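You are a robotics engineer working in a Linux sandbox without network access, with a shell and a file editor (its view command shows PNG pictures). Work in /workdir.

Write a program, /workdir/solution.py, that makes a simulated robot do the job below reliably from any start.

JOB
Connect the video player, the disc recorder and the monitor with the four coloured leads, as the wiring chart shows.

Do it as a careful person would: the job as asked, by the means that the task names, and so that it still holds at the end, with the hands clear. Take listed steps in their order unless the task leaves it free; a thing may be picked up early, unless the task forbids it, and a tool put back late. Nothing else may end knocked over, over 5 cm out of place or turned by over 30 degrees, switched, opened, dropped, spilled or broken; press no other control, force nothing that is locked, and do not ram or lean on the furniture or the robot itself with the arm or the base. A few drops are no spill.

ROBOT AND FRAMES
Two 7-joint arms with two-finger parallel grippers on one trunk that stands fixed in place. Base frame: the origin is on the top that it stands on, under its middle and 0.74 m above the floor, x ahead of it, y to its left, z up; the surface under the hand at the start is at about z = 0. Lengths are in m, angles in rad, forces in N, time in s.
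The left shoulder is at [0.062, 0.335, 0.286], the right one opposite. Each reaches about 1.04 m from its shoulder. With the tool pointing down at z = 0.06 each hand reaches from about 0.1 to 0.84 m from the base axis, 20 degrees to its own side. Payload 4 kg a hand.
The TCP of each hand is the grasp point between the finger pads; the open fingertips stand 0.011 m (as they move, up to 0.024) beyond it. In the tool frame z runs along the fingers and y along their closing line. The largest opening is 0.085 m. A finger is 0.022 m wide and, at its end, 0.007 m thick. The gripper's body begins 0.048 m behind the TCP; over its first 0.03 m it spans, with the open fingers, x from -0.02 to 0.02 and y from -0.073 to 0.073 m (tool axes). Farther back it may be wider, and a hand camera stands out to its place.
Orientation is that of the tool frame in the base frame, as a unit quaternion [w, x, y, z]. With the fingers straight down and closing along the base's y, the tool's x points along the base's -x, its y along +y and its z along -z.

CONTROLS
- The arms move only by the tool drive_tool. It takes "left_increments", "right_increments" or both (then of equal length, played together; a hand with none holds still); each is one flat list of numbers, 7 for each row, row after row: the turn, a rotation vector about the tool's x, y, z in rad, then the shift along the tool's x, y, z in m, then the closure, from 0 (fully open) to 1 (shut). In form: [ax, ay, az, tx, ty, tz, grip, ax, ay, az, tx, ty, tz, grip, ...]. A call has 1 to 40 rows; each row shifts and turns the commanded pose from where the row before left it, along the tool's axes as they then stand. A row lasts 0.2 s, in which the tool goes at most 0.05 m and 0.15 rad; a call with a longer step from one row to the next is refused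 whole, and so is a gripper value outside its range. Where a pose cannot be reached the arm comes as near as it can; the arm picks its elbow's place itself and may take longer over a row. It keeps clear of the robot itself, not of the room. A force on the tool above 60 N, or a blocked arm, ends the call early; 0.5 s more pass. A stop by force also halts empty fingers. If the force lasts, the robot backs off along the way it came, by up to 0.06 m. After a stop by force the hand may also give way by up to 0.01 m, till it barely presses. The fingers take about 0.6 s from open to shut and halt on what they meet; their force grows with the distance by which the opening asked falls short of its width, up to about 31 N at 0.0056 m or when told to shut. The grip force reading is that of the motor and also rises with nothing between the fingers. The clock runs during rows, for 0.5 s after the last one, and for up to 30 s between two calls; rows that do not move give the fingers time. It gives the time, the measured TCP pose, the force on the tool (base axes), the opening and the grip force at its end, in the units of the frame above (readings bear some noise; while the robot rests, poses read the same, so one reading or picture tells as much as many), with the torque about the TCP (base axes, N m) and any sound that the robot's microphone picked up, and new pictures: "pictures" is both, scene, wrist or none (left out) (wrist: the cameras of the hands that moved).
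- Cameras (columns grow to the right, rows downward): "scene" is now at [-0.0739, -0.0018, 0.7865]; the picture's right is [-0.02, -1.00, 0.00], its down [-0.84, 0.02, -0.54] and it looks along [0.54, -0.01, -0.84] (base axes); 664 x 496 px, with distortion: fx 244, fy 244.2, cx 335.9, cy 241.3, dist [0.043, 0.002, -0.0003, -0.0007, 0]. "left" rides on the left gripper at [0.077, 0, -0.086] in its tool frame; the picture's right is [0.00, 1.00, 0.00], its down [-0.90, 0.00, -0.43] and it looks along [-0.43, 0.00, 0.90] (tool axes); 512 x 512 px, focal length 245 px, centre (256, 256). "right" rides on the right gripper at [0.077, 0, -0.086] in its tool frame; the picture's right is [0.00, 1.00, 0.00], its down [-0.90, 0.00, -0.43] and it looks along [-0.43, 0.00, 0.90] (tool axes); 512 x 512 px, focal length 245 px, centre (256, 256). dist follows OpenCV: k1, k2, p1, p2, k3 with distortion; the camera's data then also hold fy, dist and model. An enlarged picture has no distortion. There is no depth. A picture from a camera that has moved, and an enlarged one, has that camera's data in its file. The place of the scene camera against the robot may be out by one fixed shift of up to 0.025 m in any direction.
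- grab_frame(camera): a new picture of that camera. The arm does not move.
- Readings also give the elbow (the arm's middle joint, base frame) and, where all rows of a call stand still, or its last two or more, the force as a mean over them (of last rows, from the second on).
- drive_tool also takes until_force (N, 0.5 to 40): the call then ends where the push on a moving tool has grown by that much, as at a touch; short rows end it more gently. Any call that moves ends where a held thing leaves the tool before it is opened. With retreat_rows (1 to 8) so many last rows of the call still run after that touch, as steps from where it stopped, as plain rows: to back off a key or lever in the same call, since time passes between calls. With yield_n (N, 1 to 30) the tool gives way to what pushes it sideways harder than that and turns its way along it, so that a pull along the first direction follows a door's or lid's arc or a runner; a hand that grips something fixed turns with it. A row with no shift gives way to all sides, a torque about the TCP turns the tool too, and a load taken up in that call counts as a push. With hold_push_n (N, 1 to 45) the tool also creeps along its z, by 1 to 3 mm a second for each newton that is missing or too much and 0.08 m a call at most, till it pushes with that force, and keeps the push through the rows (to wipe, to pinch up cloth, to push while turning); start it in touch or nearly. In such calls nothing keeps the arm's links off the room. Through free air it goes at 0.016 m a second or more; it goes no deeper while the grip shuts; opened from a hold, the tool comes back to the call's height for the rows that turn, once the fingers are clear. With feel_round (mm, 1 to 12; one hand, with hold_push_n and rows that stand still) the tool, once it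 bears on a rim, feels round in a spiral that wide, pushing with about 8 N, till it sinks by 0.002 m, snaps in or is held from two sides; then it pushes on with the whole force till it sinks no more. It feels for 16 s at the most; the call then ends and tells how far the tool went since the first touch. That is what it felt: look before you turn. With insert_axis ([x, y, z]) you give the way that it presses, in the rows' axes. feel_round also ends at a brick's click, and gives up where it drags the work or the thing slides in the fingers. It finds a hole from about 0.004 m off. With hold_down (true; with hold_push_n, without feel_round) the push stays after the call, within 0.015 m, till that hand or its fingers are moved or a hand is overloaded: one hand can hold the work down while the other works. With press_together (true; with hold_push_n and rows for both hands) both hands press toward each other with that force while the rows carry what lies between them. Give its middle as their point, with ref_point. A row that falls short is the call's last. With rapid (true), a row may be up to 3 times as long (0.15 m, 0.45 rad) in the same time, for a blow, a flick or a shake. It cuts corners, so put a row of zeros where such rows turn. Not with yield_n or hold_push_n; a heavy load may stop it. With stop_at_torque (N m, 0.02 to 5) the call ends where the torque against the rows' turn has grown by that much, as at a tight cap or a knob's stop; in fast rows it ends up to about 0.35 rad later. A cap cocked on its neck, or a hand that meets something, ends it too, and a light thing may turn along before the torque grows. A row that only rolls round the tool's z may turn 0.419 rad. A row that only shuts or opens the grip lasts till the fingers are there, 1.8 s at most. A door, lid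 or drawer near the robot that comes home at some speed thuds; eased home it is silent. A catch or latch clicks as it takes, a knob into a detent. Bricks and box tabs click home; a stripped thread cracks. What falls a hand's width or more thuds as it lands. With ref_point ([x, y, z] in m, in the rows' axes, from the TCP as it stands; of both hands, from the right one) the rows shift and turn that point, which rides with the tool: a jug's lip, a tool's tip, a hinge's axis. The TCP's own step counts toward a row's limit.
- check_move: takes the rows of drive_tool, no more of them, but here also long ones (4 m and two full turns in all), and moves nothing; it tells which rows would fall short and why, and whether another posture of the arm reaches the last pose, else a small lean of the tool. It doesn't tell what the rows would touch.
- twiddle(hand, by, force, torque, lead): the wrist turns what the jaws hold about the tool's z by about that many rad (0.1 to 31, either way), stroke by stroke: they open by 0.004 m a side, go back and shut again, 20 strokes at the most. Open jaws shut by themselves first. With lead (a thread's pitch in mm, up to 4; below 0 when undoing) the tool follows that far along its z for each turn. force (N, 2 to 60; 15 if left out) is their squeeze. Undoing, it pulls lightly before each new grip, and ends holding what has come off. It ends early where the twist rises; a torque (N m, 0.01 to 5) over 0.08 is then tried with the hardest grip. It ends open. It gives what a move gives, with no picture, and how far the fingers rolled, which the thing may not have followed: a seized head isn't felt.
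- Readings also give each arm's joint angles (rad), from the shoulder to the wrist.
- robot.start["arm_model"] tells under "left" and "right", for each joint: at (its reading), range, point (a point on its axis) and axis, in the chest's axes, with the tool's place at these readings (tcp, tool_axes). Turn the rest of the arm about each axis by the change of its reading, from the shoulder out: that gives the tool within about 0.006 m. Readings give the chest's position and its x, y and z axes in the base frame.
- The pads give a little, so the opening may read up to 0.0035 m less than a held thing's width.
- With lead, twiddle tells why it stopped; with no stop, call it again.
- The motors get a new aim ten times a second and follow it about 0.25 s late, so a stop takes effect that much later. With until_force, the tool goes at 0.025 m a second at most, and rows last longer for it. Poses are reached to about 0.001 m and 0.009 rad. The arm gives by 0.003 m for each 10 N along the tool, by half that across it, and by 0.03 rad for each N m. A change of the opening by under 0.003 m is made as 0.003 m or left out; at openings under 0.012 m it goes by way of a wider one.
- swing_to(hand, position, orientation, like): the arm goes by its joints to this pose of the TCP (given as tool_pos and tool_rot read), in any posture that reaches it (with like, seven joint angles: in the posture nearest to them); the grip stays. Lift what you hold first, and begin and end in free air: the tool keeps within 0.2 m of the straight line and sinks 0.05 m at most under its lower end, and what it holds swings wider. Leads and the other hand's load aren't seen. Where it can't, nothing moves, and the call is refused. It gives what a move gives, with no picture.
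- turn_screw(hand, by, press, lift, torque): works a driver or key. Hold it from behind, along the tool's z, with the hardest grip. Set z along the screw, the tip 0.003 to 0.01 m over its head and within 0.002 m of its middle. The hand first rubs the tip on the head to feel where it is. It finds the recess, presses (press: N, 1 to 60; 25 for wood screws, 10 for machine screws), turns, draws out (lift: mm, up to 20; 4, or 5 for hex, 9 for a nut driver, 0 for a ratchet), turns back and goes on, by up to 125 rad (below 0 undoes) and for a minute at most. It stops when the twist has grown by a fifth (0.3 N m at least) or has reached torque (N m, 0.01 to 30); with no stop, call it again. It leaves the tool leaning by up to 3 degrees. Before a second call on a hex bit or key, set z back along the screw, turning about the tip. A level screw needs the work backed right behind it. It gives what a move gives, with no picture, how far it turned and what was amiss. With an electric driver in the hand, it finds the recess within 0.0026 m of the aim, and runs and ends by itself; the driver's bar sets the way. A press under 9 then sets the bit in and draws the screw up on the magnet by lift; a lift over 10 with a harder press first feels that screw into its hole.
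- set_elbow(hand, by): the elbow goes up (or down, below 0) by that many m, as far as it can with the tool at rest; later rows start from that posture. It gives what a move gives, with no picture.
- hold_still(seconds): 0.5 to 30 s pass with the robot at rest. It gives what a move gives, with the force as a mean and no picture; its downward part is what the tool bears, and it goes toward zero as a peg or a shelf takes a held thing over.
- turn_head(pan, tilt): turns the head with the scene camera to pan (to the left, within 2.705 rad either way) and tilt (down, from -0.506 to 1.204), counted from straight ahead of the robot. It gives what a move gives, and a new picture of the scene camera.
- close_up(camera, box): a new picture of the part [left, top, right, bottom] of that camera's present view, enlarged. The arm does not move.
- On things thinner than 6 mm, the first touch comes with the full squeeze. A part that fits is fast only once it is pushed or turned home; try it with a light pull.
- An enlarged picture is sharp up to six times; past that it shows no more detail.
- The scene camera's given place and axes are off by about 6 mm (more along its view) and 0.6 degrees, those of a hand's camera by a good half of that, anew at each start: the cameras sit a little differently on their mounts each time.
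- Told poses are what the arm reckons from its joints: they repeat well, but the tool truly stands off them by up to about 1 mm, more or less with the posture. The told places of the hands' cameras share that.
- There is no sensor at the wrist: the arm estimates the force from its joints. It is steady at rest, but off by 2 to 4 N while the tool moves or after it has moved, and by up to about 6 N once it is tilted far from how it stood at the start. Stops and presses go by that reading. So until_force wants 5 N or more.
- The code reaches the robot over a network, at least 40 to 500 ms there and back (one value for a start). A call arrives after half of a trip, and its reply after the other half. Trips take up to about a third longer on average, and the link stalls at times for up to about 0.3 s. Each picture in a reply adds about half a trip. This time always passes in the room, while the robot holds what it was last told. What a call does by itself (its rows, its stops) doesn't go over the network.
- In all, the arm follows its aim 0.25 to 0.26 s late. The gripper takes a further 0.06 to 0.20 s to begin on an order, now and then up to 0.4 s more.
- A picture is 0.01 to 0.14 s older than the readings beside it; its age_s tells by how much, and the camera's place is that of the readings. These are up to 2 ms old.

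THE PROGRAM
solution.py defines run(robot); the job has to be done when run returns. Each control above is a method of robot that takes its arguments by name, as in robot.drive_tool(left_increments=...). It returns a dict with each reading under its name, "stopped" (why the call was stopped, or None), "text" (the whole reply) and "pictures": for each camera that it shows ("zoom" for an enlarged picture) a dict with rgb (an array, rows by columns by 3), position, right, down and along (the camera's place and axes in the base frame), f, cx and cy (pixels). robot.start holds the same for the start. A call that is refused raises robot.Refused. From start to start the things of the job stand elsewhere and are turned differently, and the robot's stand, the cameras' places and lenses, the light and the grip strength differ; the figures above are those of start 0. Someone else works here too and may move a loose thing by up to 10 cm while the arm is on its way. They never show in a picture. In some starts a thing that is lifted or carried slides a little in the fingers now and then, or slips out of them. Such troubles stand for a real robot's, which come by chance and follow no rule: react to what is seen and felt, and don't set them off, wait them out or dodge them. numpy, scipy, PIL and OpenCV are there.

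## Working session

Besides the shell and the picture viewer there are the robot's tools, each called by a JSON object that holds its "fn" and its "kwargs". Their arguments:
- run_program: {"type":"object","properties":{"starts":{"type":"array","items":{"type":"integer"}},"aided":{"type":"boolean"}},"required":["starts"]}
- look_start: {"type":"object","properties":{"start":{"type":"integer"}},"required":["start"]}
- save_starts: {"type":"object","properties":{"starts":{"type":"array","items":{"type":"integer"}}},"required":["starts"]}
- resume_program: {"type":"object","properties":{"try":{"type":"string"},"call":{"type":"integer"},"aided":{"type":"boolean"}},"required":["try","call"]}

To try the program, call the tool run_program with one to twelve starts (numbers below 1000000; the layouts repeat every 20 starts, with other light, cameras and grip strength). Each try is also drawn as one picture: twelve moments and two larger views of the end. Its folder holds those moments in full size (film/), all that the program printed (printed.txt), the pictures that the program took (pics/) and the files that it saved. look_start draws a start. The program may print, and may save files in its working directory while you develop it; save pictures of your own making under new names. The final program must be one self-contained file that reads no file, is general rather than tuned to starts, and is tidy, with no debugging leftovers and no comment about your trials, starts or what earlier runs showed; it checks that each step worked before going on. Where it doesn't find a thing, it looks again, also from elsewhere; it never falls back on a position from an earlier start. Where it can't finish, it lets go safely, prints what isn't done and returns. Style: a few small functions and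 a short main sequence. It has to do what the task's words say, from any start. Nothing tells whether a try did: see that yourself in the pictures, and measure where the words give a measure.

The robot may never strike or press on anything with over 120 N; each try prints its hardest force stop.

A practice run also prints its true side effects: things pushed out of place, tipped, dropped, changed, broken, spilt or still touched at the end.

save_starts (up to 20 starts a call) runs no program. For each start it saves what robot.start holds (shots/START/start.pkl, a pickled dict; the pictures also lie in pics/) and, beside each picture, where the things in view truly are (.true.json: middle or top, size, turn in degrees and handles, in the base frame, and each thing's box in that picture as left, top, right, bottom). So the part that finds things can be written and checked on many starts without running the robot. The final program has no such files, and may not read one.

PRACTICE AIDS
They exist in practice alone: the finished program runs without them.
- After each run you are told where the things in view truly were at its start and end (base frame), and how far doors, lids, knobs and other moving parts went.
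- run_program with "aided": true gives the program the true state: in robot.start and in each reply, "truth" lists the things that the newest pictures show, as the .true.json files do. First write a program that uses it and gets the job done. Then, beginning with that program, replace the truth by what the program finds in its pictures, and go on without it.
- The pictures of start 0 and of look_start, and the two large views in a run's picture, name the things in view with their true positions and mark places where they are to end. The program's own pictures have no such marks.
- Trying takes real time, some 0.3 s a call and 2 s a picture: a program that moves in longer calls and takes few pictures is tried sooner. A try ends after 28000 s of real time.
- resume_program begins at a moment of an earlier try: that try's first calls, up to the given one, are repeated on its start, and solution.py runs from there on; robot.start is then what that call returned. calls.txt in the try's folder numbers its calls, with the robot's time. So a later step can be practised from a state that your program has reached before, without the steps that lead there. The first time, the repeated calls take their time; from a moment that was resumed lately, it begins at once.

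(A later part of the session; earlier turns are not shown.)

```bash
cd /workdir && cat src/f_bench.py src/g_choose.py
```

```text
# ---------------------------------------------------------------- the bench and looking it over

CAMERA = np.array([0.077, 0.0, -0.086])
CAMERA_AIM = np.array([-0.43, 0.0, 0.90])
# Places of the left hand's camera (x, y, z) with the hand's heading, tilt and roll; mirrored for the right.
LOOKOUTS = [(0.17, 0.26, 0.42, 0.2, 0.1, -0.1), (0.14, 0.17, 0.34, 0.5, 0.35, -0.1), (0.27, 0.24, 0.42, 1.3, 0.0, 0.0)]
OUT_OF_THE_WAY = (0.20, 0.52, 0.52, 0.9, 0.0, 0.0)


class Bench:
    """The two arms and what is known of the table."""

    def __init__(self, robot):
        readings = dict(robot.start)
        self.heard = set()
        self.arms = [Arm(robot, name, readings, self.heard) for name in SIDES]
        self.devices, self.failures, self.tries = {}, [], Counter()

    def other(self, arm):
        return self.arms[self.arms[0] is arm]

    def other_balls(self, arm):
        other = self.other(arm)
        return other.balls(other.joints)[0]

    def go(self, arm, posture, anchor=None):
        """Swing an arm to a posture; the other arm makes way if it has to."""
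        def way():
            return route(arm, arm.joints, posture, self.devices, self.other_balls(arm), anchor)

        blocked = gaps(arm.balls(posture), self.other_balls(arm)).min() < 0.06
        if (blocked or not way()) and not self.other(arm).busy:
            self.reach(self.other(arm), station(self.other(arm), OUT_OF_THE_WAY))
        for leg in way() or [None]:
            if leg is None:
                raise Setback(f"the {arm.name} arm has no clear way")
            arm.swing(leg)

    def reach(self, arm, pose):
        """Swing an arm to a tool pose, if that is possible as things stand."""
        if np.linalg.norm(arm.pose.p - pose.p) < 0.01 and np.allclose(arm.pose.R, pose.R, atol=0.05):
            return True
        others = self.other_balls(arm)
        cost, postures = postures_for(arm, [pose], self.devices, others)
        for index in np.argsort(cost + travel([arm.joints], postures[:, 0])[0])[:3]:
            way = route(arm, arm.joints, postures[index, 0], self.devices, others)
            if way:
                try:
                    for leg in way:
                        arm.swing(leg)
                except Setback:
                    return False
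                return True
        return False

    def look_from(self, lookout):
        """Take both hands to a look-out and return their pictures."""
        lowest_first = sorted(self.arms, key=lambda arm: arm.pose.p[2])
        there = {arm: self.reach(arm, station(arm, lookout)) for arm in lowest_first}
        return [arm.look() for arm in self.arms if there[arm] or self.reach(arm, station(arm, lookout))]

    def with_hidden(self, view):
        arm = self.arms[list(SIDES).index(view.hand)]
        balls = np.vstack([TRUNK, self.other_balls(arm), arm.balls(arm.joints)[0, len(HAND):]])
        return view, hidden_pixels(view, self.devices, balls)

    def open_sockets(self):
        return [(colour, self.devices[name]) for colour, name in ORDER if colour not in self.devices[name].filled]

    def mishaps(self, place):
        return sum(np.linalg.norm(place[:2] - failure[:2]) < 0.02 for failure in self.failures)


def station(arm, lookout):
    x, y, z, heading, tilt, roll = lookout
    axes = tool_axes(arm.side * heading, tilt, arm.side * roll)
    return Pose([x, arm.side * y, z] - axes @ CAMERA, axes)


def faces(view, device, colour, furthest=0.6):
    """Whether a socket is near enough to a camera, turned towards it, and in its picture clear of the fingers."""
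    socket = device.socket(colour)
    ray = socket - view.camera.p
    return (view.shows(socket) and view.project(socket)[1] < 280
            and np.linalg.norm(ray) < min(furthest, ray @ device.axes[:, 0] / 0.3))


def sightings_of(devices, views, reach, furthest=0.6):
    """The open sockets that show clearly in the pictures, within `reach` of where they are expected."""
    found = []
    for view, device in product(views, devices):
        for colour in sorted(set(device.sockets) - device.filled):
            if faces(view, device, colour, furthest):
                pixel, quality = spot_socket(view, device, colour, reach)
                if quality > 0.25:
                    found.append((view, device, colour, pixel))
    return found


def close_views(bench):
    """Pictures of the sockets from nearby, from three sides with each hand."""
    views = []
    for arm, (name, colour) in zip(bench.arms, (("player", "red"), ("recorder", "blue"))):
        device = bench.devices[name]
        for heading, roll in ((0.6, 0.0), (0.0, 0.35), (-0.45, 0.0)):
            for tilt in (0.42, 0.25, 0.1):
                axes = tool_axes(device.place[2] + arm.side * heading, tilt, arm.side * roll)
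                pose = Pose(device.socket(colour) - axes @ (CAMERA + 0.26 * CAMERA_AIM), axes)
                if hand_room(pose, bench.devices) > 0.03 and bench.reach(arm, pose):
                    views.append(arm.look())
                    break
        bench.reach(arm, station(arm, LOOKOUTS[0]))
    return views


def best_guesses(views):
    """For each device that shows, the rough place at which most of its sockets are seen in all the pictures."""
    guesses = [guess for view in views for guess in guess_devices(view).values()]
    guesses.sort(key=lambda guess: guess[0] * (1 + len(sightings_of([guess[1]], views, 0.01))))
    return {device.name: device for _, device in guesses}


def measure_devices(bench, views):
    """Fit the devices and the cameras' mounts to close pictures; returns the fewest sockets seen on a device."""
    devices = list(bench.devices.values())
    for reach in (0.014, 0.007, 0.004):
        sightings = sightings_of(devices, views, reach, 0.42)
        if not sightings:
            return 0
        misfit = fit_devices(devices, sightings, [arm.mount for arm in bench.arms])
    note("survey", len(views), len(sightings), misfit, {d.name: d.place for d in devices}, [a.mount for a in bench.arms])
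    seen = Counter(device for device, _ in {sighting[1:3] for sighting in sightings})
    return min(seen[device] for device in devices) if misfit < 1.0 else 0


def find_devices(bench):
    """Find the three devices from afar, then measure them from nearby; tells whether that worked."""
    far, near, sockets = [], [], 0
    for lookout in LOOKOUTS:
        far += bench.look_from(lookout)
        bench.devices = best_guesses(far + near)
        if len(bench.devices) == len(DEVICES):
            near += close_views(bench)
            bench.devices = best_guesses(far + near)
            sockets = measure_devices(bench, near)
            if sockets >= 2:
                break
    return sockets > 0


def follow_devices(bench, views):
    """Keep up with a device that has been shifted."""
    for device in {device for _, device in bench.open_sockets()}:
        before = device.place.copy()
        sightings = sightings_of([device], views, 0.02)
        if not sightings and any(faces(view, device, colour) for view, colour in product(views, device.sockets)):
            device.place[:] = best_guesses(views).get(device.name, device).place
            sightings = sightings_of([device], views, 0.02)
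        if sightings:
            fit_devices([device], sightings)
        shift = max(np.linalg.norm(device.socket(c) - Device(device.name, before).socket(c)) for c in device.sockets)
        note("follow", device.name, len(sightings), shift)
        if not sightings or shift < 0.005:
            device.place[:] = before


def check_plugs(bench, views):
    """Count a socket as open again if its plug is gone: it was heard to pop out, or the hole shows."""
    for device in bench.devices.values():
        for colour in sorted(device.filled):
            shown = [share for share in (plug_shows(view, device, colour) for view in views) if share is not None]
            holes = [spot_socket(view, device, colour, 0.005)[1] for view in views if faces(view, device, colour)]
            if shown and np.mean(shown) < 0.3: note("check", colour, device.name, shown, holes)
            if shown and np.mean(shown) < 0.2 and ("pop" in bench.heard or max(holes, default=0) > 0.3):
                device.filled.remove(colour)


def look_over(bench, lookouts):
    """Check the devices and their plugs, and draw a plan of the table with the leads on it."""
    views = []
    for lookout in lookouts:
        new = bench.look_from(lookout)
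        follow_devices(bench, new)
        check_plugs(bench, new)
        views += [bench.with_hidden(view) for view in new]
    return LeadMap(views, (0.3, 0.0), (0.3, 0.56), 0.0015)
# ---------------------------------------------------------------- choosing what to do next

ORDER = [("red", "player"), ("white", "player"), ("yellow", "player"), ("yellow", "recorder"),
         ("white", "recorder"), ("red", "recorder"), ("blue", "monitor"), ("blue", "recorder")]
HOVER, STANDOFF, LEAD_LENGTH, MOST_TRIES = 0.08, 0.008, 0.40, 9
Job = namedtuple("Job", "colour device plug arm tilt roll pick put", defaults=(None, None, None))
Drag = namedtuple("Drag", "colour arm place heading tilt start shift swivel")


def lead_ends(bench, table, colour):
    """The poses of a lead's two plugs, in the order of its devices on the chart; None for one that is not seen."""
    devices = [bench.devices[name] for name in CHART[colour]]
    ends = [device.seat(colour) if colour in device.filled else None for device in devices]
    found = sorted(table.plugs(colour), key=lambda scored: 0.1 * bench.mishaps(scored[1].p) - scored[0])
    loose = sorted([plug for _, plug in found[:ends.count(None)]], key=lambda plug: -plug.p[1])
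    if len(loose) == 1 and ends == [None, None] and loose[0].R[1, 0] < 0:
        return [None, loose[0]]
    return [end or (loose.pop(0) if loose else None) for end in ends]


def lead_course(first, second):
    """Roughly where a lead will lie between two plugs: a curve of its length that leaves both straight."""
    t = np.linspace(0, 1, 40)[:, None]
    for bulge in np.arange(0.06, 0.3, 0.02):
        knots = [plug.p + (BOOT_END - bulge * inner) * plug.R[:, 0]
                 for plug, inner in ((first, 0), (first, 1), (second, 1), (second, 0))]
        course = np.hstack([(1 - t) ** 3, 3 * t * (1 - t) ** 2, 3 * t ** 2 * (1 - t), t ** 3]) @ knots
        if np.linalg.norm(np.diff(course, axis=0), axis=1).sum() > LEAD_LENGTH:
            break
    return np.vstack([first.p, course])


def grasp_of(plug, tilt):
    """The tool pose that takes a lying plug by the rear of its body."""
    return pinch_at(plug.p - 0.003 * plug.R[:, 0], plug.heading, tilt) + 0.001 * UP


def pinch_at(place, heading, tilt):
    """The tool pose in which the shut fingertips just reach the table at a place."""
    return fingertips_at(np.array([*place[:2], 0.011 * np.sin(tilt)]), tool_axes(heading, tilt))


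def way_in(device, colour, roll, hold):
    """Tool poses that bring a plug home: waiting above and before the socket, just short of it, and seated."""
    seated = device.seat(colour, roll) @ hold
    short = seated + (HALF_BODY - PIN_TIP - STANDOFF) * device.axes[:, 0]
    return [short + device.axes @ [-0.03, 0, 0.05], short, seated]


def anchor_of(bench, colour):
    """Where a lead leaves its seated plug; None if both plugs are loose."""
    seats = [device.seat(colour) for device in bench.devices.values() if colour in device.filled]
    return seats[0].p + BOOT_END * seats[0].R[:, 0] if seats else None


def job_options(bench, job, rolls):
    """Costs and completed jobs, for one arm and tilt, at each roll about the plug that leaves room for the hand."""
    grasp, device, options = grasp_of(job.plug, job.tilt), job.device, []
    ways = {roll: way_in(device, job.colour, roll, job.plug.inverse @ grasp) for roll in rolls}
    ways = {roll: poses for roll, poses in ways.items()
            if hand_room(poses[-1] + 0.005 * device.axes[:, 0], bench.devices) > 0.002}
    if not ways or hand_room(grasp, bench.devices) < 0.004:
        return []
    pick_cost, picks = postures_for(job.arm, [grasp + HOVER * UP, grasp], bench.devices)
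    pick_cost += travel([job.arm.joints], picks[:, 0])[0]
    for roll in ways if len(picks) else ():
        put_cost, puts = postures_for(job.arm, ways[roll], bench.devices)
        if len(puts):
            cost = pick_cost[:, None] + put_cost + 2 * travel(picks[:, 0], puts[:, 0]) + abs(roll) + 2 * job.tilt
            pick, put = np.unravel_index(np.argmin(cost), cost.shape)
            options.append((cost[pick, put], job._replace(roll=roll, pick=picks[pick], put=puts[put])))
    return options


def plan_job(bench, plug, colour, device):
    """The easiest way for either arm to take a plug to its socket, or None."""
    for rolls in ((0.0, 0.25, -0.25), (0.5, -0.5, 0.7, -0.7, -0.9)):
        options = [option for arm, tilt in product(bench.arms, (0.2, 0.33, 0.45))
                   for option in job_options(bench, Job(colour, device, plug, arm, tilt), rolls)]
        for cost, job in sorted(options, key=lambda option: option[0])[:5]:
            if route(job.arm, job.pick[0], job.put[0], bench.devices, None, anchor_of(bench, colour)):
                note("job", colour, device.name, job.arm.name, cost, job.tilt, job.roll, plug.p[:2], np.degrees(plug.heading), round(np.abs(job.pick[0] - job.put[0]).max(), 1))
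                return job
    return None


def pinches_near(bench, table, colour, target, margin):
    """Place, heading, tilt and opening of each way to take hold of a lead alone, the best near a target first."""
    points, options = table.points[colour], []
    for point in points[np.unique(np.round(points / (10 * table.step)), axis=0, return_index=True)[1]]:
        for heading in np.arange(-np.pi, np.pi, np.pi / 12):
            place, opening = table.astride(colour, np.append(point, 0), heading) or (None, None)
            free = table.finger_room(colour, place, heading, opening) if opening else -1
            if free < margin:
                continue
            distance = np.linalg.norm(place - target)
            for tilt in (0.15, 0.35) if distance < 0.012 else (0.15,):
                room = hand_room(pinch_at(place, heading, tilt), bench.devices, opening)
                cost = 10 * distance + 20 * opening + np.exp(-room / 0.005) + np.exp(-free / 0.008)
                if room > margin:
                    options.append((cost + bench.mishaps(place), place, heading, tilt, opening))
    return [option[1:] for option in sorted(options, key=lambda option: option[0])]


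def drops_for(bench, table, colour, plug, place, heading, slack):
    """Shifts and turns of a pinched lead that leave its plug in the open, with the plug's pose, the best first.

    A plug close to the fingers moves and turns with them; one further off only trails behind.
    """
    heading += np.pi * (level(heading) @ (plug.p + 0.02 * plug.R[:, 0] - place) < 0)
    trailing = np.linalg.norm(plug.p - place) > 0.05
    reach = np.linalg.norm(plug.p - place) if trailing else level(heading) @ (plug.p - place)
    steps, anchor, options = np.arange(-0.12, 0.13, 0.03), anchor_of(bench, colour), []
    for x, y, swivel in product(steps, steps, (0.0,) if trailing else (-0.7, 0.0, 0.7)):
        goal = place + [x, y, 0]
        trail = plug.p - goal
        bearing = np.arctan2(trail[1], trail[0]) if trailing else heading + swivel
        moved = Pose(goal + reach * level(bearing), turn(bearing * UP))
        gain = np.linalg.norm(trail) - reach if trailing else np.linalg.norm(moved.p - plug.p)
        if gain < 0.04 or (anchor is not None and np.linalg.norm(goal - anchor) > max(
                slack - abs(reach), np.linalg.norm(place - anchor) - 0.01)):
            continue
        room = min(table.finger_room(colour, moved.p, bearing), table.finger_room(colour, goal, heading + swivel) + 0.02,
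                   hand_room(grasp_of(moved, 0.3), bench.devices))
        astray = max(0, 0.2 - moved.p[0]) + max(0, abs(moved.p[1]) - 0.36)
        options.append((4 * np.hypot(x, y) + 0.3 * abs(swivel) - 40 * min(room, 0.04) + 15 * astray
                        + max(0, -moved.R[0, 0]) + bench.mishaps(moved.p), goal - place, swivel, moved))
    return [option[1:] for option in sorted(options, key=lambda option: option[0])]


def drag_poses(drag):
    """Tool poses of a drag: above the lead, on it, lifted, carried over, set down and above it again."""
    take = pinch_at(drag.place, drag.heading, drag.tilt)
    leave = pinch_at(drag.place + drag.shift, drag.heading + drag.swivel, drag.tilt) + 0.003 * UP
    return [take + HOVER * UP, take, take + 0.05 * UP, leave + 0.05 * UP, leave, leave + HOVER * UP]


def plan_drag(bench, table, colour, plug, device=None):
    """A way to pull an awkward plug out to where an arm can take it to its device, or None.

    Without a device the plug's pose is only a guess, and the lead is not pulled away from its seated end.
    """
    jobs, slack = {}, LEAD_LENGTH - 0.04 if device else 0.0

    def workable(drop):
        cell = (*np.round(drop[2].p / 0.05), round(drop[2].heading / 0.7))
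        if cell not in jobs and device and len(jobs) < 40:
            jobs[cell] = plan_job(bench, drop[2], colour, device)
        return jobs.get(cell)

    for place, heading, tilt, _ in pinches_near(bench, table, colour, plug.p, 0.003)[:25]:
        options, drops = [], drops_for(bench, table, colour, plug, place, heading, slack)
        for (shift, swivel, _), arm in product(list(islice(filter(workable, drops), 3)) or drops[:3], bench.arms):
            drag = Drag(colour, arm, place, heading, tilt, None, shift, swivel)
            if min(hand_room(pose, bench.devices) for pose in drag_poses(drag)) > 0.002:
                cost, postures = postures_for(arm, drag_poses(drag), bench.devices)
                cost += travel([arm.joints], postures[:, 0])[0] + 0.3 * len(options)
                options += [(cost[index], drag._replace(start=postures[index, 0])) for index in np.argsort(cost)[:1]]
        for cost, drag in sorted(options, key=lambda option: option[0]):
            if route(drag.arm, drag.arm.joints, drag.start, bench.devices, None):
                note("drag", colour, drag.arm.name, cost, "plug", plug.p[:2], np.degrees(plug.heading), "at", place[:2], np.degrees(heading), tilt, drag.shift[:2], drag.swivel)
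                return drag
    return None


def next_step(bench, table):
    """The next plug to push home, or else the next one to drag into the open; None if none can be reached."""
    ends = {colour: dict(zip(CHART[colour], lead_ends(bench, table, colour))) for colour in CHART}
    loose = [(ends[c][device.name], c, device) for c, device in bench.open_sockets() if ends[c][device.name]]

    def rank(plug, colour, device):
        far_end = [end for name, end in ends[colour].items() if name != device.name][0]
        course = lead_course(device.seat(colour), far_end or plug)[:, :2]
        buries = sum(cdist(course, [other.p[:2]]).min() < 0.04 for other, c, _ in loose if c != colour)
        covered = table.plug_room(colour, plug) < 0.001 or bench.mishaps(plug.p) > 1
        return 3 * covered + buries + 0.7 * bench.tries[colour, device.name]

    note("rank", *[f"{c[0]}{d.name[0]}:{rank(p, c, d):.1f}" for p, c, d in loose])
    for plug, colour, device in sorted(loose, key=lambda entry: rank(*entry)):
        if bench.tries[colour, device.name] < MOST_TRIES:
            step = bench.mishaps(plug.p) < 2 and plan_job(bench, plug, colour, device)
            step = step or plan_drag(bench, table, colour, plug, device)
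            if step:
                bench.tries[colour, device.name] += 1
                return step
            note("stuck", colour, device.name, plug.p, np.degrees(plug.heading))
    return None


def step_for_unseen(bench, table):
    """A drag for a lead whose loose plug is hidden: it is taken far from its other plug."""
    for colour, device in bench.open_sockets():
        ends, points = lead_ends(bench, table, colour), np.insert(table.points[colour], 2, PLUG_RADIUS, 1)
        if None in ends and len(points) and bench.tries[colour, device.name] < MOST_TRIES:
            known = (ends[0] or ends[1] or Pose(np.median(points, 0), None)).p
            spans = np.linalg.norm(points - known, axis=1)
            away = points[np.argmax(spans * (spans < LEAD_LENGTH + 0.05))] - known
            drag = plan_drag(bench, table, colour, Pose(known + away, turn(np.arctan2(away[1], away[0]) * UP)))
            if drag:
                bench.tries[colour, device.name] += 1
                return drag
    return None
```

```bash
cd /workdir && cat src/h_work.py; cat build.sh; cat tmp/rec.py
```

```text
# ---------------------------------------------------------------- handling plugs and leads

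def zoom_on(arm, point, size):
    """An enlarged picture, `size` pixels wide, round a point."""
    local = (point - arm.pose.p) @ arm.pose.R - CAMERA
    pixel = 256 + 245 * np.array([local[1], local @ np.cross(CAMERA_AIM, [0, 1, 0])]) / (local @ CAMERA_AIM)
    left, top = np.clip(pixel - size / 2, 0, 512 - size).astype(int).tolist()
    return arm.look([left, top, left + size, top + size])


def look_closely(bench, arm, place):
    view = zoom_on(arm, place, 200)
    return view, LeadMap([bench.with_hidden(view)], place, (0.07, 0.07), 0.0005)


def take(arm, pose, widths):
    """Lower the fingers to a pose and shut them on something within a range of widths."""
    arm.move(pose + 0.02 * UP)
    free = arm.reading("contact_force")
    if not arm.move(pose, step=0.007) or arm.reading("contact_force")[2] - free[2] > 10:
        raise Setback("the fingers did not get down to the table")
    note("down", arm.pose.p - pose.p, arm.reading("contact_force") - free)
    arm.grip(0.0)
    note("gripped", arm.reading("width"))
    check_held(arm, widths)


def check_held(arm, widths=(0.0095, 0.0135)):
    if not widths[0] < arm.reading("width") < widths[1]:
        raise Setback(f"the {arm.name} hand does not hold what it should")


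def let_go(arm):
    """Open the fingers a little and lift them clear."""
    if arm.opening < OPENING:
        arm.grip(OPENING)
    if arm.pose.p[2] < 0.085:
        arm.move(arm.pose + (0.03 * UP - 0.05 * arm.pose.R[:, 2]))
    arm.opening, arm.busy = OPENING, False


def pull_clear(bench, drag):
    """Pinch a lead and carry it gently a little way, so that its plug comes to lie in the open."""
    arm = drag.arm
    try:
        bench.go(arm, drag.start)
        pinches = pinches_near(bench, look_closely(bench, arm, drag.place)[1], drag.colour, drag.place, 0.0)
        pinches = [(place, heading, opening) for place, heading, tilt, opening in pinches if tilt == drag.tilt
                   and abs(wrap(heading - drag.heading)) < 0.3 and np.linalg.norm(place - drag.place) < 0.03]
        if not pinches:
            raise Setback(f"the {drag.colour} lead cannot be taken alone here")
        place, heading, arm.opening = pinches[0]
        note("pinch", place - drag.place, arm.opening, heading - drag.heading)
        _, down, lifted, carried, laid, _ = drag_poses(drag._replace(
            place=place, heading=heading, shift=drag.place + drag.shift - place, swivel=drag.heading + drag.swivel - heading))
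        take(arm, down, (0.0005, 0.02))
        if not (arm.move(lifted, step=0.005, until_force=8) and arm.move(carried, step=0.005, until_force=8)):
            arm.move(Pose(np.append(down.p[:2], arm.pose.p[2]), down.R), step=0.012)
            arm.move(down + 0.003 * UP, step=0.012)
            raise Setback(f"the {drag.colour} lead is caught on something")
        note("dragged", arm.reading("width"), arm.reading("contact_force"))
        arm.move(laid, step=0.012)
    finally:
        bench.failures.append(drag.place)
        let_go(arm)


def pick_up(bench, job):
    """Look closely at the plug, take it and lift it; returns the tool's pose in the plug's frame."""
    arm = job.arm
    bench.go(arm, job.pick[0])
    view, table = look_closely(bench, arm, job.plug.p)
    near = [plug for _, plug in table.plugs(job.colour)
            if np.linalg.norm(plug.p - job.plug.p) < 0.025 and plug.R[:, 0] @ job.plug.R[:, 0] > 0.85]
    if not near:
        raise Setback(f"the {job.colour} plug is not where it was")
    plug = fit_lying_plug(view, near[0])
    grasp = grasp_of(plug, job.tilt)
    room = table.plug_room(job.colour, plug)
    note("hover", plug.p[:2], np.degrees(plug.heading), room, plug=plug, colour=job.colour)
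    if room < -0.001 or hand_room(grasp, bench.devices) < 0:
        bench.failures.append(plug.p)
        raise Setback(f"there is no room for the fingers at the {job.colour} plug")
    take(arm, grasp, (0.0095, 0.0135))
    hold = Pose((plug.inverse @ arm.pose).p * [1, 0, 1], tool_axes(0.0, job.tilt))
    note("hold", hold=hold, colour=job.colour)
    zoom_on(arm, plug.p, 130)
    arm.move(arm.pose + HOVER * UP, step=0.02)
    check_held(arm)
    return hold


def hold_down(bench, job):
    """Press the other hand's shut fingers on top of the device, as nearly in line with the socket as they can."""
    helper, device = bench.other(job.arm), job.device
    others = np.vstack([*job.arm.balls(job.put), bench.other_balls(helper)])
    options = []
    for depth, aside, lean, heading in product((0.06, 0.13), (0.0, 0.06), (0.0, 0.4, 0.7), (0.7, 1.8, -1.2)):
        edge = device.size[1] / 2 - 0.03
        across = np.clip(device.sockets[job.colour] + helper.side * aside, -edge, edge)
        point = device.point([depth, across, device.size[2] + 0.011 * np.sin(lean)])
        pose = fingertips_at(point, turn([-helper.side * lean, 0, 0]) @ tool_axes(helper.side * heading, 0.0))
        cost, postures = postures_for(helper, [pose + 0.05 * UP, pose], bench.devices, others)
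        cost += travel([helper.joints], postures[:, 0])[0] + 10 * abs(across - device.sockets[job.colour]) + lean
        options += [(cost[index], postures[index, 0], pose) for index in np.argsort(cost)[:1]]
    for _, posture, pose in sorted(options, key=lambda option: option[0])[:4]:
        if route(helper, helper.joints, posture, bench.devices, bench.other_balls(helper)):
            bench.go(helper, posture)
            helper.busy = True
            helper.opening = 0.0
            helper.move(pose + 0.006 * UP, step=0.012)
            reply = helper.drive(STILL, hold_push_n=25, hold_down=True, insert_axis=(-UP @ pose.R).tolist())
            note("brace", pose.p, helper.pose.p - pose.p, helper.reading("contact_force"), reply["stopped"])
            return True
    note("no brace")
    return False


def press(arm, device, force, rows=STILL, **options):
    """Push the held plug straight into a device's front, and ease off again."""
    axis = (device.axes[:, 0] @ arm.pose.R).tolist()
    reply = arm.drive(rows, hold_push_n=force, insert_axis=axis, **options)
    note("push", reply.get("heard"), reply.get(f"the {arm.name} tool went since the first touch"), reply.get(f"{arm.name}_mean force"))
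    if arm.reading("contact_force") @ device.axes[:, 0] < -7:
        arm.drive(STILL, hold_push_n=2, insert_axis=axis)


def push_from_behind(job):
    """Drive home a plug that binds half way in: take it by the boot, where it cannot slide, and rock it."""
    arm, device, axes = job.arm, job.device, tool_axes(0.0, job.tilt)
    front_corner = np.array([BOOT_END - 0.001, 0.0, -0.002])
    arm.grip(OPENING)
    arm.move(device.seat(job.colour, job.roll) @ fingertips_at(front_corner + 0.011 * axes[:, 0], axes), step=0.008)
    arm.grip(0.0)
    zoom_on(arm, device.seat(job.colour).p, 130)
    check_held(arm, (0.002, 0.0135))
    phase = np.linspace(0, np.pi, 37)
    spiral = np.sin(phase)[:, None] * (np.outer(np.cos(6 * phase), device.axes[:, 1]) + np.outer(np.sin(6 * phase), UP))
    for force, sway in ((24, 0.04), (28, 0.06)):
        if "snap" not in arm.heard:
            press(arm, device, force, np.pad(sway * np.diff(spiral, axis=0) @ arm.pose.R, ((0, 0), (0, 3))),
                  ref_point=((device.socket(job.colour) - arm.pose.p) @ arm.pose.R).tolist())


def line_up(bench, job, hold, raised):
    """Bring the pin just before the hole, as the hand's camera sees it between the fingers."""
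    arm, device = job.arm, job.device
    if not arm.move(way_in(device, job.colour, job.roll, hold)[1] + raised * UP, step=0.012):
        raise Setback(f"the way to the {device.name}'s {job.colour} socket is blocked")
    check_held(arm)
    view = zoom_on(arm, (arm.pose @ hold.inverse).p, 130)
    pixel, quality = spot_socket(view, device, job.colour, 0.006, rim=False)
    shift = view.on_level(pixel, SOCKET_Z) - device.socket(job.colour)
    note("standoff", quality, shift @ device.axes, hold=hold, seat=device.seat(job.colour, job.roll))
    if quality > 0.2:
        device.place[:2] += shift[:2]
    elif quality < 0.05 and not bench.mishaps(device.socket(job.colour)):
        bench.failures.append(device.socket(job.colour))
        raise Setback(f"the {device.name}'s {job.colour} socket is not before the plug")
    arm.move(way_in(device, job.colour, job.roll, hold)[1] + raised * UP + 0.004 * device.axes[:, 0])


def push_home(bench, job, hold):
    """Push the plug into its socket until it clicks."""
    arm, device = job.arm, job.device
    arm.heard.discard("snap")
    for raised in (0.0, -0.0035, 0.0035):
        line_up(bench, job, hold, raised)
        press(arm, device, 26, feel_round=4)
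        missing = (way_in(device, job.colour, job.roll, hold)[2].p - arm.pose.p) @ device.axes[:, 0]
        note("depth", -missing)
        zoom_on(arm, (arm.pose @ hold.inverse).p, 130)
        if "snap" in arm.heard:
            break
        if missing < 0.008:
            push_from_behind(job)
            break
    if "snap" not in arm.heard:
        raise Setback(f"the {job.colour} plug did not click into the {device.name}")
    device.filled.add(job.colour)


def release_device(helper):
    if helper.busy:
        helper.opening, helper.busy = OPENING, False
        helper.move(helper.pose + 0.06 * UP)


def put_back(bench, job):
    """Draw a plug back from its socket and lay it where it came from."""
    arm = job.arm
    if np.linalg.norm(arm.pose.p - job.device.socket(job.colour)) < 0.07:
        arm.move(arm.pose + -0.03 * job.device.axes[:, 0], step=0.01)
        arm.move(arm.pose + 0.05 * UP)
    release_device(bench.other(arm))
    bench.go(arm, job.pick[0], anchor_of(bench, job.colour))
    arm.move(grasp_of(job.plug, job.tilt) + 0.004 * UP, step=0.015)


def connect(bench, job):
    """Take one plug from the table to its socket."""
    arm = job.arm
    try:
        arm.busy = True
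        hold = pick_up(bench, job)
        waiting = way_in(job.device, job.colour, job.roll, hold)[0]
        bench.go(arm, arm.solve(waiting, job.put[:1], 10)[0][0], anchor_of(bench, job.colour))
        check_held(arm)
        zoom_on(arm, (arm.pose @ hold.inverse).p, 130)
        hold_down(bench, job)
        push_home(bench, job, hold)
    except Setback:
        bench.failures.append(job.plug.p)
        if arm.opening == 0 and arm.reading("width") > 0.002 and arm.pose.p[2] > 0.045:
            put_back(bench, job)
        raise
    finally:
        let_go(arm)
        release_device(bench.other(arm))


# ---------------------------------------------------------------- the job

def choose_step(bench, unsure):
    """Look the table over, from more sides if need be; None when nothing is left that can be done."""
    if unsure or not bench.open_sockets():
        look_over(bench, LOOKOUTS[1:])
    step = next_step(bench, look_over(bench, LOOKOUTS[:1]))
    if step or not bench.open_sockets():
        return step
    table = look_over(bench, LOOKOUTS)
    return next_step(bench, table) or step_for_unseen(bench, table)


def connect_all(bench):
    """Take step after step until every plug is seen to be home, or none that is left can be reached."""
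    step = choose_step(bench, False)
    while step:
        try:
            (connect if isinstance(step, Job) else pull_clear)(bench, step)
            step = choose_step(bench, False)
        except Setback as setback:
            print("Setback:", setback)
            step = choose_step(bench, True)


def run(robot):
    bench = Bench(robot)
    for arm in bench.arms:
        arm.grip(OPENING)
    if not find_devices(bench):
        print("Not done: the three devices cannot be made out, so no lead is connected.")
        return
    connect_all(bench)
    for colour, device in bench.open_sockets():
        print(f"Not done: the {colour} plug is not in the {device.name}.")


#!/bin/bash
cd /workdir; cat src/[a-z]_*.py tmp/rec.py > solution.py; python -m pyflakes solution.py 2>/dev/null; python -c "import solution"


# ---- development recorder ----
import pickle as _pk, time as _time
_run = run
_state = {}
def _fmt(x):
    if isinstance(x, np.ndarray) and x.ndim == 0: x = x.item()
    if isinstance(x, dict): return '{' + ' '.join(f'{k}:{_fmt(v)}' for k, v in x.items()) + '}'
    if isinstance(x, (list, tuple, np.ndarray)): return '[' + ' '.join(_fmt(v) for v in x) + ']'
    if isinstance(x, (float, np.floating)): return ('%.4f' % x) if abs(x) < 0.1 else ('%.3f' % x if abs(x) < 10 else '%.0f' % x)
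    return str(x)
def note(*a, **k):
    try: _note(*a, **k)
    except Exception as e: _state['f'].write('note failed %r\n' % (e,))
def _note(*a, **k):
    r = _state['rec']
    _state['f'].write('%4d t=%5.1f ' % (r.n, r.t) + ' '.join(_fmt(x) for x in a) + '\n'); _state['f'].flush()
    r.log.append(('note', dict(args=[str(x) if isinstance(x, Exception) else x for x in a], **{q: (tuple(v) if isinstance(v, Pose) else v) for q, v in k.items()}), {'pictures': {}}))
_print = print
def print(*a):
    note('PRINT', *a); _print(*[str(x)[:110] for x in a])
class _Rec:
    def __init__(s, robot):
        s._r = robot; s.start = robot.start; s.Refused = robot.Refused; s.log = []; s.n = 0; s.t = 0
    def __getattr__(s, name):
        f = getattr(s._r, name)
        def g(**kw):
            s.n += 1
            try:
                rep = f(**kw)
            except s.Refused as e:
                note('   [refused]', name, str(e)[:300]); raise
            s.t = rep.get('time_s', s.t)
            r = dict(rep); r.pop('text', None); r['n'] = s.n
            r['pictures'] = {k: {**v, 'rgb': cv2.imencode('.png', v['rgb'])[1]} for k, v in (rep.get('pictures') or {}).items()}
            s.log.append((name, kw, r))
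            if (rep.get('stopped') or rep.get('heard')) and not (rep.get('heard') in (None,'snap') and 'it sank' in str(rep.get('stopped'))): note('   [%s]' % name, str(rep.get('stopped'))[:150], '| heard', rep.get('heard'))
            return rep
        return g
def run(robot):
    r = _state['rec'] = _Rec(robot); _state['f'] = open('notes.txt', 'w'); t = _time.time()
    try: _run(r)
    finally:
        note('END real %.0f s, cpu %.0f s' % (_time.time() - t, _time.process_time()))
        _pk.dump((robot.start, r.log), open('log.pkl', 'wb'))
```

```bash
cd /workdir && cat tmp/sim.py; echo ------; cat tmp/e9.py; echo ------; cat tmp/e10.py; echo -----; cat tmp/rp.py; echo -----; cat tmp/v.sh; cat tmp/calls.py; ls runs | tail -20
```

```text
"""Kinematic stand-in to catch coding errors and check the plans on all layouts."""
import pickle,sys,time,json,glob
exec(''.join(open(f).read() for f in sorted(glob.glob('src/[a-z]_*.py'))))
np.set_printoptions(linewidth=200,suppress=True,precision=2)
def note(*a,**k): pass
class Fake:
    Refused=KeyError
    def __init__(s,st): s.start=st; s.t=0
    def swing_to(s,hand,position,orientation,like):
        s.t+=1+3*np.abs(np.array(like)-s.rd[hand+'_joint angles']).max()
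        return {'stopped':None,hand+'_tool_pos':position,hand+'_tool_rot':orientation,hand+'_joint angles':like}
    def drive_tool(s,**k): return {'stopped':None}
def truth(s):
    T={}
    for f in glob.glob(f'shots/{s}/pics/*.true.json'):
        j=json.load(open(f)); j=j['things'] if isinstance(j,dict) else j
        for x in j: T[(x['name'],tuple(x.get('centre',())))]=x
    return list(T.values())
if __name__=='__main__':
  for s in map(int,sys.argv[1:]):
    st=pickle.load(open(f'shots/{s}/start.pkl','rb')); T=truth(s); rb=Fake(st); b=Bench(rb); rb.rd=b.arms[0].readings
    for x in T:
        n=x['name'].split()[-1]
        if n in DEVICES:
            a=np.radians(x['yaw']+90); b.devices[n]=Device(n,[*(np.array(x['centre'])-0.11*level(a))[:2],a])
    if len(b.devices)<3: print(s,'devices missing'); continue
    print(s,[b.reach(a,station(a,L)) for L in LOOKOUTS[1:]+[OUT_OF_THE_WAY]+LOOKOUTS[:1] for a in b.arms],b.arms[0].joints)
    for colour,name in ORDER:
        P=[x for x in T if x['name']==colour+' plug']; side=1 if name==CHART[colour][0] else -1
        if len(P)<2: continue
        x=max(P,key=lambda x:side*x['centre'][1]); h=np.radians(x['yaw']+90); h+=np.pi*(np.sin(h)*side<0)
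        plug=Pose(np.array(x['centre']),turn(h*UP)); t=time.time()
        job=plan_job(b,plug,colour,b.devices[name]); t1=time.time()-t
        if not job: print('   ',colour,name,plug.p,round(np.degrees(wrap(h))),'NONE',[round(hand_room(grasp_of(plug,k),b.devices),3) for k in (0.2,0.35)]); continue
        rb.t=0; job.arm.busy=True
        try:
            b.go(job.arm,job.pick[0]); b.go(job.arm,job.put[0]); ok=hold_down(b,job)
        except Setback as e: ok=e
        for a in b.arms: a.busy=False
        there=[b.reach(a,station(a,LOOKOUTS[0])) for a in b.arms*2]
        print('   ',colour,name,plug.p,round(np.degrees(wrap(h))),job.arm.name,job.tilt,job.roll,'carry %.1f'%np.abs(job.pick[0]-job.put[0]).max(),'brace',ok,there[2:],'swing %.0fs'%rb.t,'cpu %.1f %.1f'%(t1,time.time()-t))
------
exec(open('tmp/rp.py').read())
np.set_printoptions(precision=2)
run=sys.argv[1]; ns=range(int(sys.argv[2]),int(sys.argv[3])+1); prev=None
for b,name,kw,r in walk(run,ns[-1]):
    if name=='note': continue
    if name=='swing_to' and b.n in ns:
        arm=b.arms[list(SIDES).index(kw['hand'])]; q0=prev[kw['hand']]; q1=np.array(kw['like'])
        print(b.n,kw['hand'],'dt %.1f'%(r['time_s']-t0),'from',q0,'like',q1,'got',arm.joints, 'dq %.2f'%np.abs(q1-q0).max())
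        Q=np.linspace(q0,q1,11); B=arm.balls(Q); C=clearances(B,b.devices,b.other_balls(arm))
        for nme,c in zip(list(b.devices)+['trunk','other'],C):
            if c.min()<0.05: print('    ',nme,(c*1000).round().astype(int))
        print('     tcp',arm.forward(Q[::2])[0].p.round(2).tolist())
    prev={a.name:a.joints for a in b.arms}; t0=r.get('time_s',0) or t0
------
exec(open('tmp/rp.py').read())
np.set_printoptions(precision=2)
tot=0; Q=[]
for run in sorted(os.listdir('runs')):
    if not run.startswith(tuple(sys.argv[1:])): continue
    prev=None; upto=GOOD.get(run,10**9)
    for b,name,kw,r in walk(run,upto):
        if name=='note': continue
        if name=='swing_to':
            tot+=1
            arm=b.arms[list(SIDES).index(kw['hand'])]; q0=prev[kw['hand']]; q1=np.array(kw['like'])
            dq=np.abs(q1-q0).max(); dt=r['time_s']-t0
            Q.append((run,b.n,kw['hand'],q0,q1,arm.joints,dt,lastname))
            if np.abs(arm.joints-q1).max()>0.15 and not r['stopped']:
                print(run[4:],b.n,kw['hand'][0],'dt %.1f'%dt,'like',q1,'got',arm.joints,'tcp',arm.pose.p)
        prev={a.name:a.joints for a in b.arms}; t0=r.get('time_s',0) or t0; lastname=name
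print(tot); pickle.dump(Q,open('tmp/Q.pkl','wb'))
-----
"""replay helper: walk(run) yields (bench, name, kw, reply) with bench state rebuilt from the log"""
import pickle,sys,time,json,glob,os
exec(''.join(open(f).read() for f in sorted(glob.glob('src/[a-z]_*.py'))))
def note(*a,**k): pass
np.set_printoptions(linewidth=200,suppress=True,precision=3)
class FakeRobot:
    def __init__(s,st): s.start=st
def walk(run,upto=10**9):
    st,log=pickle.load(open(f'runs/{run}/log.pkl','rb'))
    b=Bench(FakeRobot(st)); job=None; b.n=0
    sv=[kw['args'] for name,kw,r in log if name=='note' and kw['args'][0]=='survey']
    if sv:
        b.devices={n:Device(n,p) for n,p in sv[0][4].items()}
        for a,m in zip(b.arms,sv[0][5]): a.mount[:]=m
    for name,kw,r in log:
        if name=='note':
            a=kw['args']
            if a[0]=='job': job=(a[1],a[2])
            if a[0]=='push' and a[1] and 'snap' in a[1]: b.devices[job[1]].filled.add(job[0])
        else:
            b.n=r['n']
            if b.n>upto: return
            b.arms[0].readings.update({k:v for k,v in r.items() if k!='pictures'})
        yield b,name,kw,r
def view_of(b,kw,r):
    p=dict(list(r['pictures'].values())[0]); p['rgb']=cv2.imdecode(p['rgb'],1)
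    h=kw['camera']; return View(p,h,b.arms[list(SIDES).index(h)].mount)
GOOD={f'027_start{s}':10**9 for s in (21,22,23,24,25,26,27,28,32)}
GOOD.update({'027_start20':236,'027_start29':226,'019_start33':10**9,'019_start35':10**9})
COL={'yellow':(0,255,255),'red':(0,0,255),'blue':(255,80,0),'white':(255,255,255)}
def draw(M):
    im=np.clip(sum(M.leads[c][...,None]*np.array(COL[c]) for c in COL)+M.unseen[...,None]*np.array([0,50,0]),0,255).astype(np.uint8)
    return np.ascontiguousarray(im[::-1,::-1])
def tile(ims,k,out='tmp/o.png'):
    ims=list(ims)
    while len(ims)%k: ims.append(ims[0]*0)
    cv2.imwrite(out,np.vstack([np.hstack(ims[i:i+k]) for i in range(0,len(ims),k)]))
-----
#!/bin/bash
# v.sh RUN from to
awk -v a=${2:-0} -v b=${3:-9999} '$1>=a && $1<=b' runs/$1/notes.txt | grep -v -E "brace|down |hold$|depth|rank|gripped|dragged|pinch" | awk '!(/follow/ && $NF<0.003 && $(NF-1)>0)' | awk '{k=$1; if (/ job /) {job=$0; next} if (job!="" && !/ drag /) print job; job=""; print}' | cut -c1-${4:-150}
import sys,pickle
import numpy as np
np.set_printoptions(linewidth=200,suppress=True,precision=3)
d,a,b=sys.argv[1],int(sys.argv[2]),int(sys.argv[3])
st,log=pickle.load(open(f'runs/{d}/log.pkl','rb'))
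for name,kw,r in log:
    if name!='note' and a<=r['n']<=b:
        if r['pictures']: print(r['n'],name,kw.get('camera')); continue
        h='left' if ('left_increments' in kw or kw.get('hand')=='left') else 'right'
        print(r['n'],name[:5],h[0],r['time_s'],np.array(r[h+'_tool_pos']),r[h+'_contact_force'],r[h+'_width'],r.get('heard') or '',str(r['stopped'] or '')[:60])
027_start24
027_start25
027_start26
027_start27
027_start28
027_start29
027_start30
027_start32
028_start31
028_start34
028_start36
028_start37
028_start38
028_start39
028_start40
028_start45
028_start49
028_start50
028_start53
028_start55
```

```bash
cd /workdir && cp -r src tmp/src_028 && for d in runs/028*; do echo $d; ls $d | head -20; done | head -40
```

```text
runs/028_start31
calls.txt
film
film.png
log.pkl
notes.txt
pics
printed.txt
solution.py
runs/028_start34
calls.txt
film
film.png
log.pkl
notes.txt
pics
printed.txt
solution.py
runs/028_start36
calls.txt
film
film.png
log.pkl
notes.txt
pics
printed.txt
solution.py
runs/028_start37
calls.txt
film
film.png
log.pkl
notes.txt
pics
printed.txt
solution.py
runs/028_start38
calls.txt
film
film.png
```

```bash
cd /workdir && tmp/v.sh 028_start53 0 999 170 | head -120; python tmp/e10.py 028 | tail -30
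```

```text
  19 t= 37.8 survey 5 24 0.148 {recorder:[0.358 -0.181 0.0047] monitor:[0.316 -0.441 -0.105] player:[0.350 0.161 0.144]} [[-0.0024 -0.0007 0.0031 0.0042 0.0050 0.0023] [-
  21 t= 37.8 job white player right -0.137 0.450 0.250 [0.237 0.278] 92 0.900
  25 t= 59.0 hover [0.237 0.279] 94 0.0304
  31 t= 66.4    [refused] swing_to it found no way there; nothing moved
  39 t= 82.8 standoff 0.671 [-0.0006 -0.0001 0.0000]
  41 t= 89.0 push snap [0.0140 0.0026 -0.0005] [-12 -2.600 3.780]
  50 t=105.7 drag yellow right -0.854 plug [0.292 0.274] 92 at [0.290 0.265] 60 0.350 [-0.0600 -0.0300] 0.0000
  67 t=144.8 job yellow player right -1.637 0.200 0.0000 [0.234 0.257] 69 0.700
  71 t=156.7 hover [0.235 0.257] 71 0.0500
  84 t=181.8 standoff 0.649 [0.0004 0.0002 0.0000]
  86 t=188.1 push snap [0.0139 0.0027 0.0020] [-13 -4.580 2.860]
  95 t=204.0 job red player right -1.047 0.330 0.0000 [0.117 0.214] 97 1.000
  98 t=212.5 hover [0.119 0.214] 99 0.0500
 111 t=236.7 standoff 0.548 [0.0005 0.0000 0.0000]
 113 t=243.1 push snap [0.0147 0.0026 0.0011] [-12 -2.410 3.100]
 122 t=256.1 job yellow recorder right -2.075 0.200 0.0000 [0.315 -0.170] -45 0.400
 125 t=265.2 hover [0.314 -0.170] -42 0.0057
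 137 t=286.4 standoff 0.552 [0.0004 0.0000 0.0000]
 139 t=291.6 push snap [0.0113 -0.0001 0.0002] [-8.600 -1.530 2.660]
 148 t=304.7 job white recorder left -2.420 0.200 0.0000 [0.273 -0.169] -45 0.500
 151 t=315.5 hover [0.271 -0.168] -46 0.0500
 163 t=337.2 standoff 0.567 [0.0000 -0.0008 0.0000]
 165 t=343.9 push snap [0.0146 -0.0002 0.0011] [-13 1.490 3.160]
 174 t=357.5 job red recorder left -1.963 0.200 0.0000 [0.186 -0.214] -62 0.700
 177 t=368.2 hover [0.183 -0.213] -63 0.0025
 189 t=390.8 standoff 0.527 [0.0000 0.0005 0.0000]
 191 t=396.8 push snap [0.0134 -0.0003 0.0005] [-10 2.000 1.440]
 200 t=410.4 job blue monitor left 1.886 0.330 -0.700 [0.225 -0.317] -100 1.000
 200 t=410.4 stuck blue monitor [0.138 -0.439 0.0060] -91
 200 t=410.4 job blue recorder left -0.827 0.200 -0.250 [0.178 0.0085] 92 1.000
 202 t=443.9 hover [0.180 0.0013] 87 -0.0100
 202 t=443.9 PRINT Setback: there is no room for the fingers at the blue plug
 210 t=457.4 follow recorder 0 0.0000
 210 t=457.4 follow monitor 0 0.0000
 214 t=465.0 job blue monitor left 1.883 0.330 -0.700 [0.225 -0.317] -100 1.000
 214 t=465.0 stuck blue monitor [0.138 -0.439 0.0060] -91
 214 t=465.0 drag blue left 0.0362 plug [0.178 -0.0005] 97 at [0.157 -0.127] -90 0.150 [0.0000 -0.120] 0.0000
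 228 t=521.0 drag blue right 2.391 plug [0.126 -0.551] -102 at [0.126 -0.548] 75 0.350 [0.0600 0.0900] 0.0000
 243 t=565.5 job blue monitor left 3.607 0.330 -0.700 [0.197 -0.426] -95 1.100
 243 t=565.5 stuck blue monitor [0.178 -0.476 0.0060] -142
 243 t=565.5 job blue recorder left -0.394 0.200 -0.250 [0.177 -0.115] 86 1.100
 246 t=606.0 hover [0.178 -0.111] 85 -0.0108
 246 t=606.0 PRINT Setback: there is no room for the fingers at the blue plug
 254 t=622.4 follow recorder 0 0.0000
 254 t=622.4 follow monitor 0 0.0000
 258 t=629.4 drag blue left 3.365 plug [0.178 -0.476] -142 at [0.185 -0.469] -120 0.350 [0.0300 0.120] 0.0000
 280 t=713.8 job blue monitor left 3.178 0.330 -0.700 [0.208 -0.359] -137 1.600
 286 t=732.8 hover [0.208 -0.357] -140 0.0500
 299 t=762.5 standoff 0.547 [0.0044 -0.0022 0.0000]
 301 t=768.3 push None [0.0092 0.0002 0.0008] [-8.930 3.690 3.750]
 307 t=781.1 push None None None
 309 t=791.9 push None None None
 315 t=802.9    [refused] swing_to it found no way there; nothing moved
 321 t=819.9 PRINT Setback: the blue plug did not click into the monitor
 327 t=835.4 follow monitor 2 0.0044
 331 t=841.2 follow recorder 0 0.0000
 331 t=841.2 follow monitor 0 0.0000
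 335 t=848.3 follow monitor 2 0.0043
 335 t=848.3 job blue monitor left 3.071 0.330 -0.700 [0.192 -0.376] -137 1.500
 341 t=867.2 hover [0.191 -0.375] -137 0.0500
 348 t=881.2    [refused] swing_to it found no way there; nothing moved
 350 t=884.9    [refused] swing_to it found no way there; nothing moved
 358 t=901.5 standoff 0.377 [-0.0007 -0.0000 0.0000]
 360 t=909.7 push snap [0.0194 0.0002 0.0014] [-12 2.670 3.350]
 366 t=919.5    [swing_to] stopped (left hand): the arm was blocked; the commanded pose is now the measured one | heard None
 370 t=930.3 follow recorder 1 0.0045
 370 t=930.3 check blue monitor [0.0049] [-0.0000]
 370 t=930.3 drag blue left 0.798 plug [0.176 -0.298] 40 at [0.169 -0.303] -135 0.350 [0.0600 0.0600] 0.700
 388 t=981.4 follow recorder 1 0.0047
 388 t=981.4 check blue monitor [0.0003] [-0.0000]
 388 t=981.4 job blue recorder left 2.525 0.450 -0.500 [0.147 -0.379] -142 1.600
 394 t=1000.6 PRINT Setback: the blue plug is not where it was
 399 t=1014.8 follow recorder 1 0.0048
 399 t=1014.8 check blue monitor [-0.0026] [-1.163]
 403 t=1020.6 follow recorder 0 0.0000
 403 t=1020.6 check blue monitor [-0.0033] []
 407 t=1027.7 follow recorder 1 0.0053
 407 t=1027.7 check blue monitor [0.0037] [-0.0000]
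 407 t=1027.7 job blue recorder left -0.403 0.200 0.0000 [0.228 -0.227] 69 0.900
 411 t=1040.8 hover [0.228 -0.227] 71 0.0500
 420 t=1065.1    [swing_to] stopped (right hand): the force on the tool passed its limit at 70 N (the readings are from after the stop); the commanded pose is now the mea
 427 t=1081.4 PRINT Setback: the right arm was stopped on its way
 431 t=1091.4 follow recorder 1 0.0074
 431 t=1091.4 check blue monitor [0.0019] [-1.188]
 435 t=1097.0 follow recorder 0 0.0000
 435 t=1097.0 check blue monitor [-0.0036] []
 439 t=1104.1 check blue monitor [0.0018] [-0.0000]
 439 t=1104.1 job blue recorder left 0.479 0.200 0.0000 [0.225 -0.226] 103 1.400
 443 t=1118.6 hover [0.224 -0.226] 103 0.0500
 456 t=1146.8 standoff 0.543 [-0.0004 -0.0008 0.0000]
 458 t=1154.3 push None [0.0063 -0.0002 0.0071] [-9.720 1.940 2.800]
 466 t=1163.7 PRINT Setback: the left hand does not hold what it should
 470 t=1171.6 check blue monitor [0.0098] [-1.297]
 474 t=1177.2 follow recorder 0 0.0000
 474 t=1177.2 check blue monitor [-0.0017] []
 478 t=1184.6 check blue monitor [-0.0015] [-0.0000]
 480 t=1184.6 check blue monitor [0.0015] [-2.180]
 484 t=1194.4 check blue monitor [0.0044] [-0.0000]
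 488 t=1200.1 follow recorder 0 0.0000
 488 t=1200.1 check blue monitor [0.0027] []
 488 t=1200.1 drag blue left -0.561 plug [0.350 -0.176] 79 at [0.294 -0.267] -30 0.150 [-0.0600 -0.0300] 0.0000
 505 t=1238.9 check blue monitor [0.0018] [-0.0000]
 505 t=1238.9 drag blue left 0.287 plug [0.323 -0.241] 63 at [0.317 -0.247] 45 0.350 [-0.0600 0.0300] 0.0000
 522 t=1280.2 check blue monitor [-0.0004] [-0.0000]
 524 t=1280.2 check blue monitor [-0.0000] [-0.0000]
 528 t=1289.9 check blue monitor [0.0046] [-1.262]
 532 t=1295.7 follow recorder 0 0.0000
 532 t=1295.7 check blue monitor [0.0032] []
 532 t=1295.7 PRINT Not done: the blue plug is not in the recorder.
 532 t=1295.7 END real 3289 s, cpu 224 s
start53 261 l dt 5.0 like [ 1.24 -0.92  1.16  1.46  2.02 -0.27  2.2 ] got [ 1.12 -0.5   1.7   1.47  1.4  -0.84  2.31] tcp [0.52 0.65 0.82]
start53 372 l dt 5.3 like [ 1.01  0.01 -0.24  1.68 -1.22  0.12  1.45] got [ 1.16  0.01 -0.09  1.69 -1.2   0.13  1.43] tcp [ 0.22 -0.27  0.62]
start53 419 r dt 8.2 like [ 0.42 -1.07  0.32  1.74 -0.03  1.07  1.82] got [-0.58 -0.62  0.71  1.75 -1.01  1.69  2.81] tcp [ 0.22 -0.39  0.67]
1175
```

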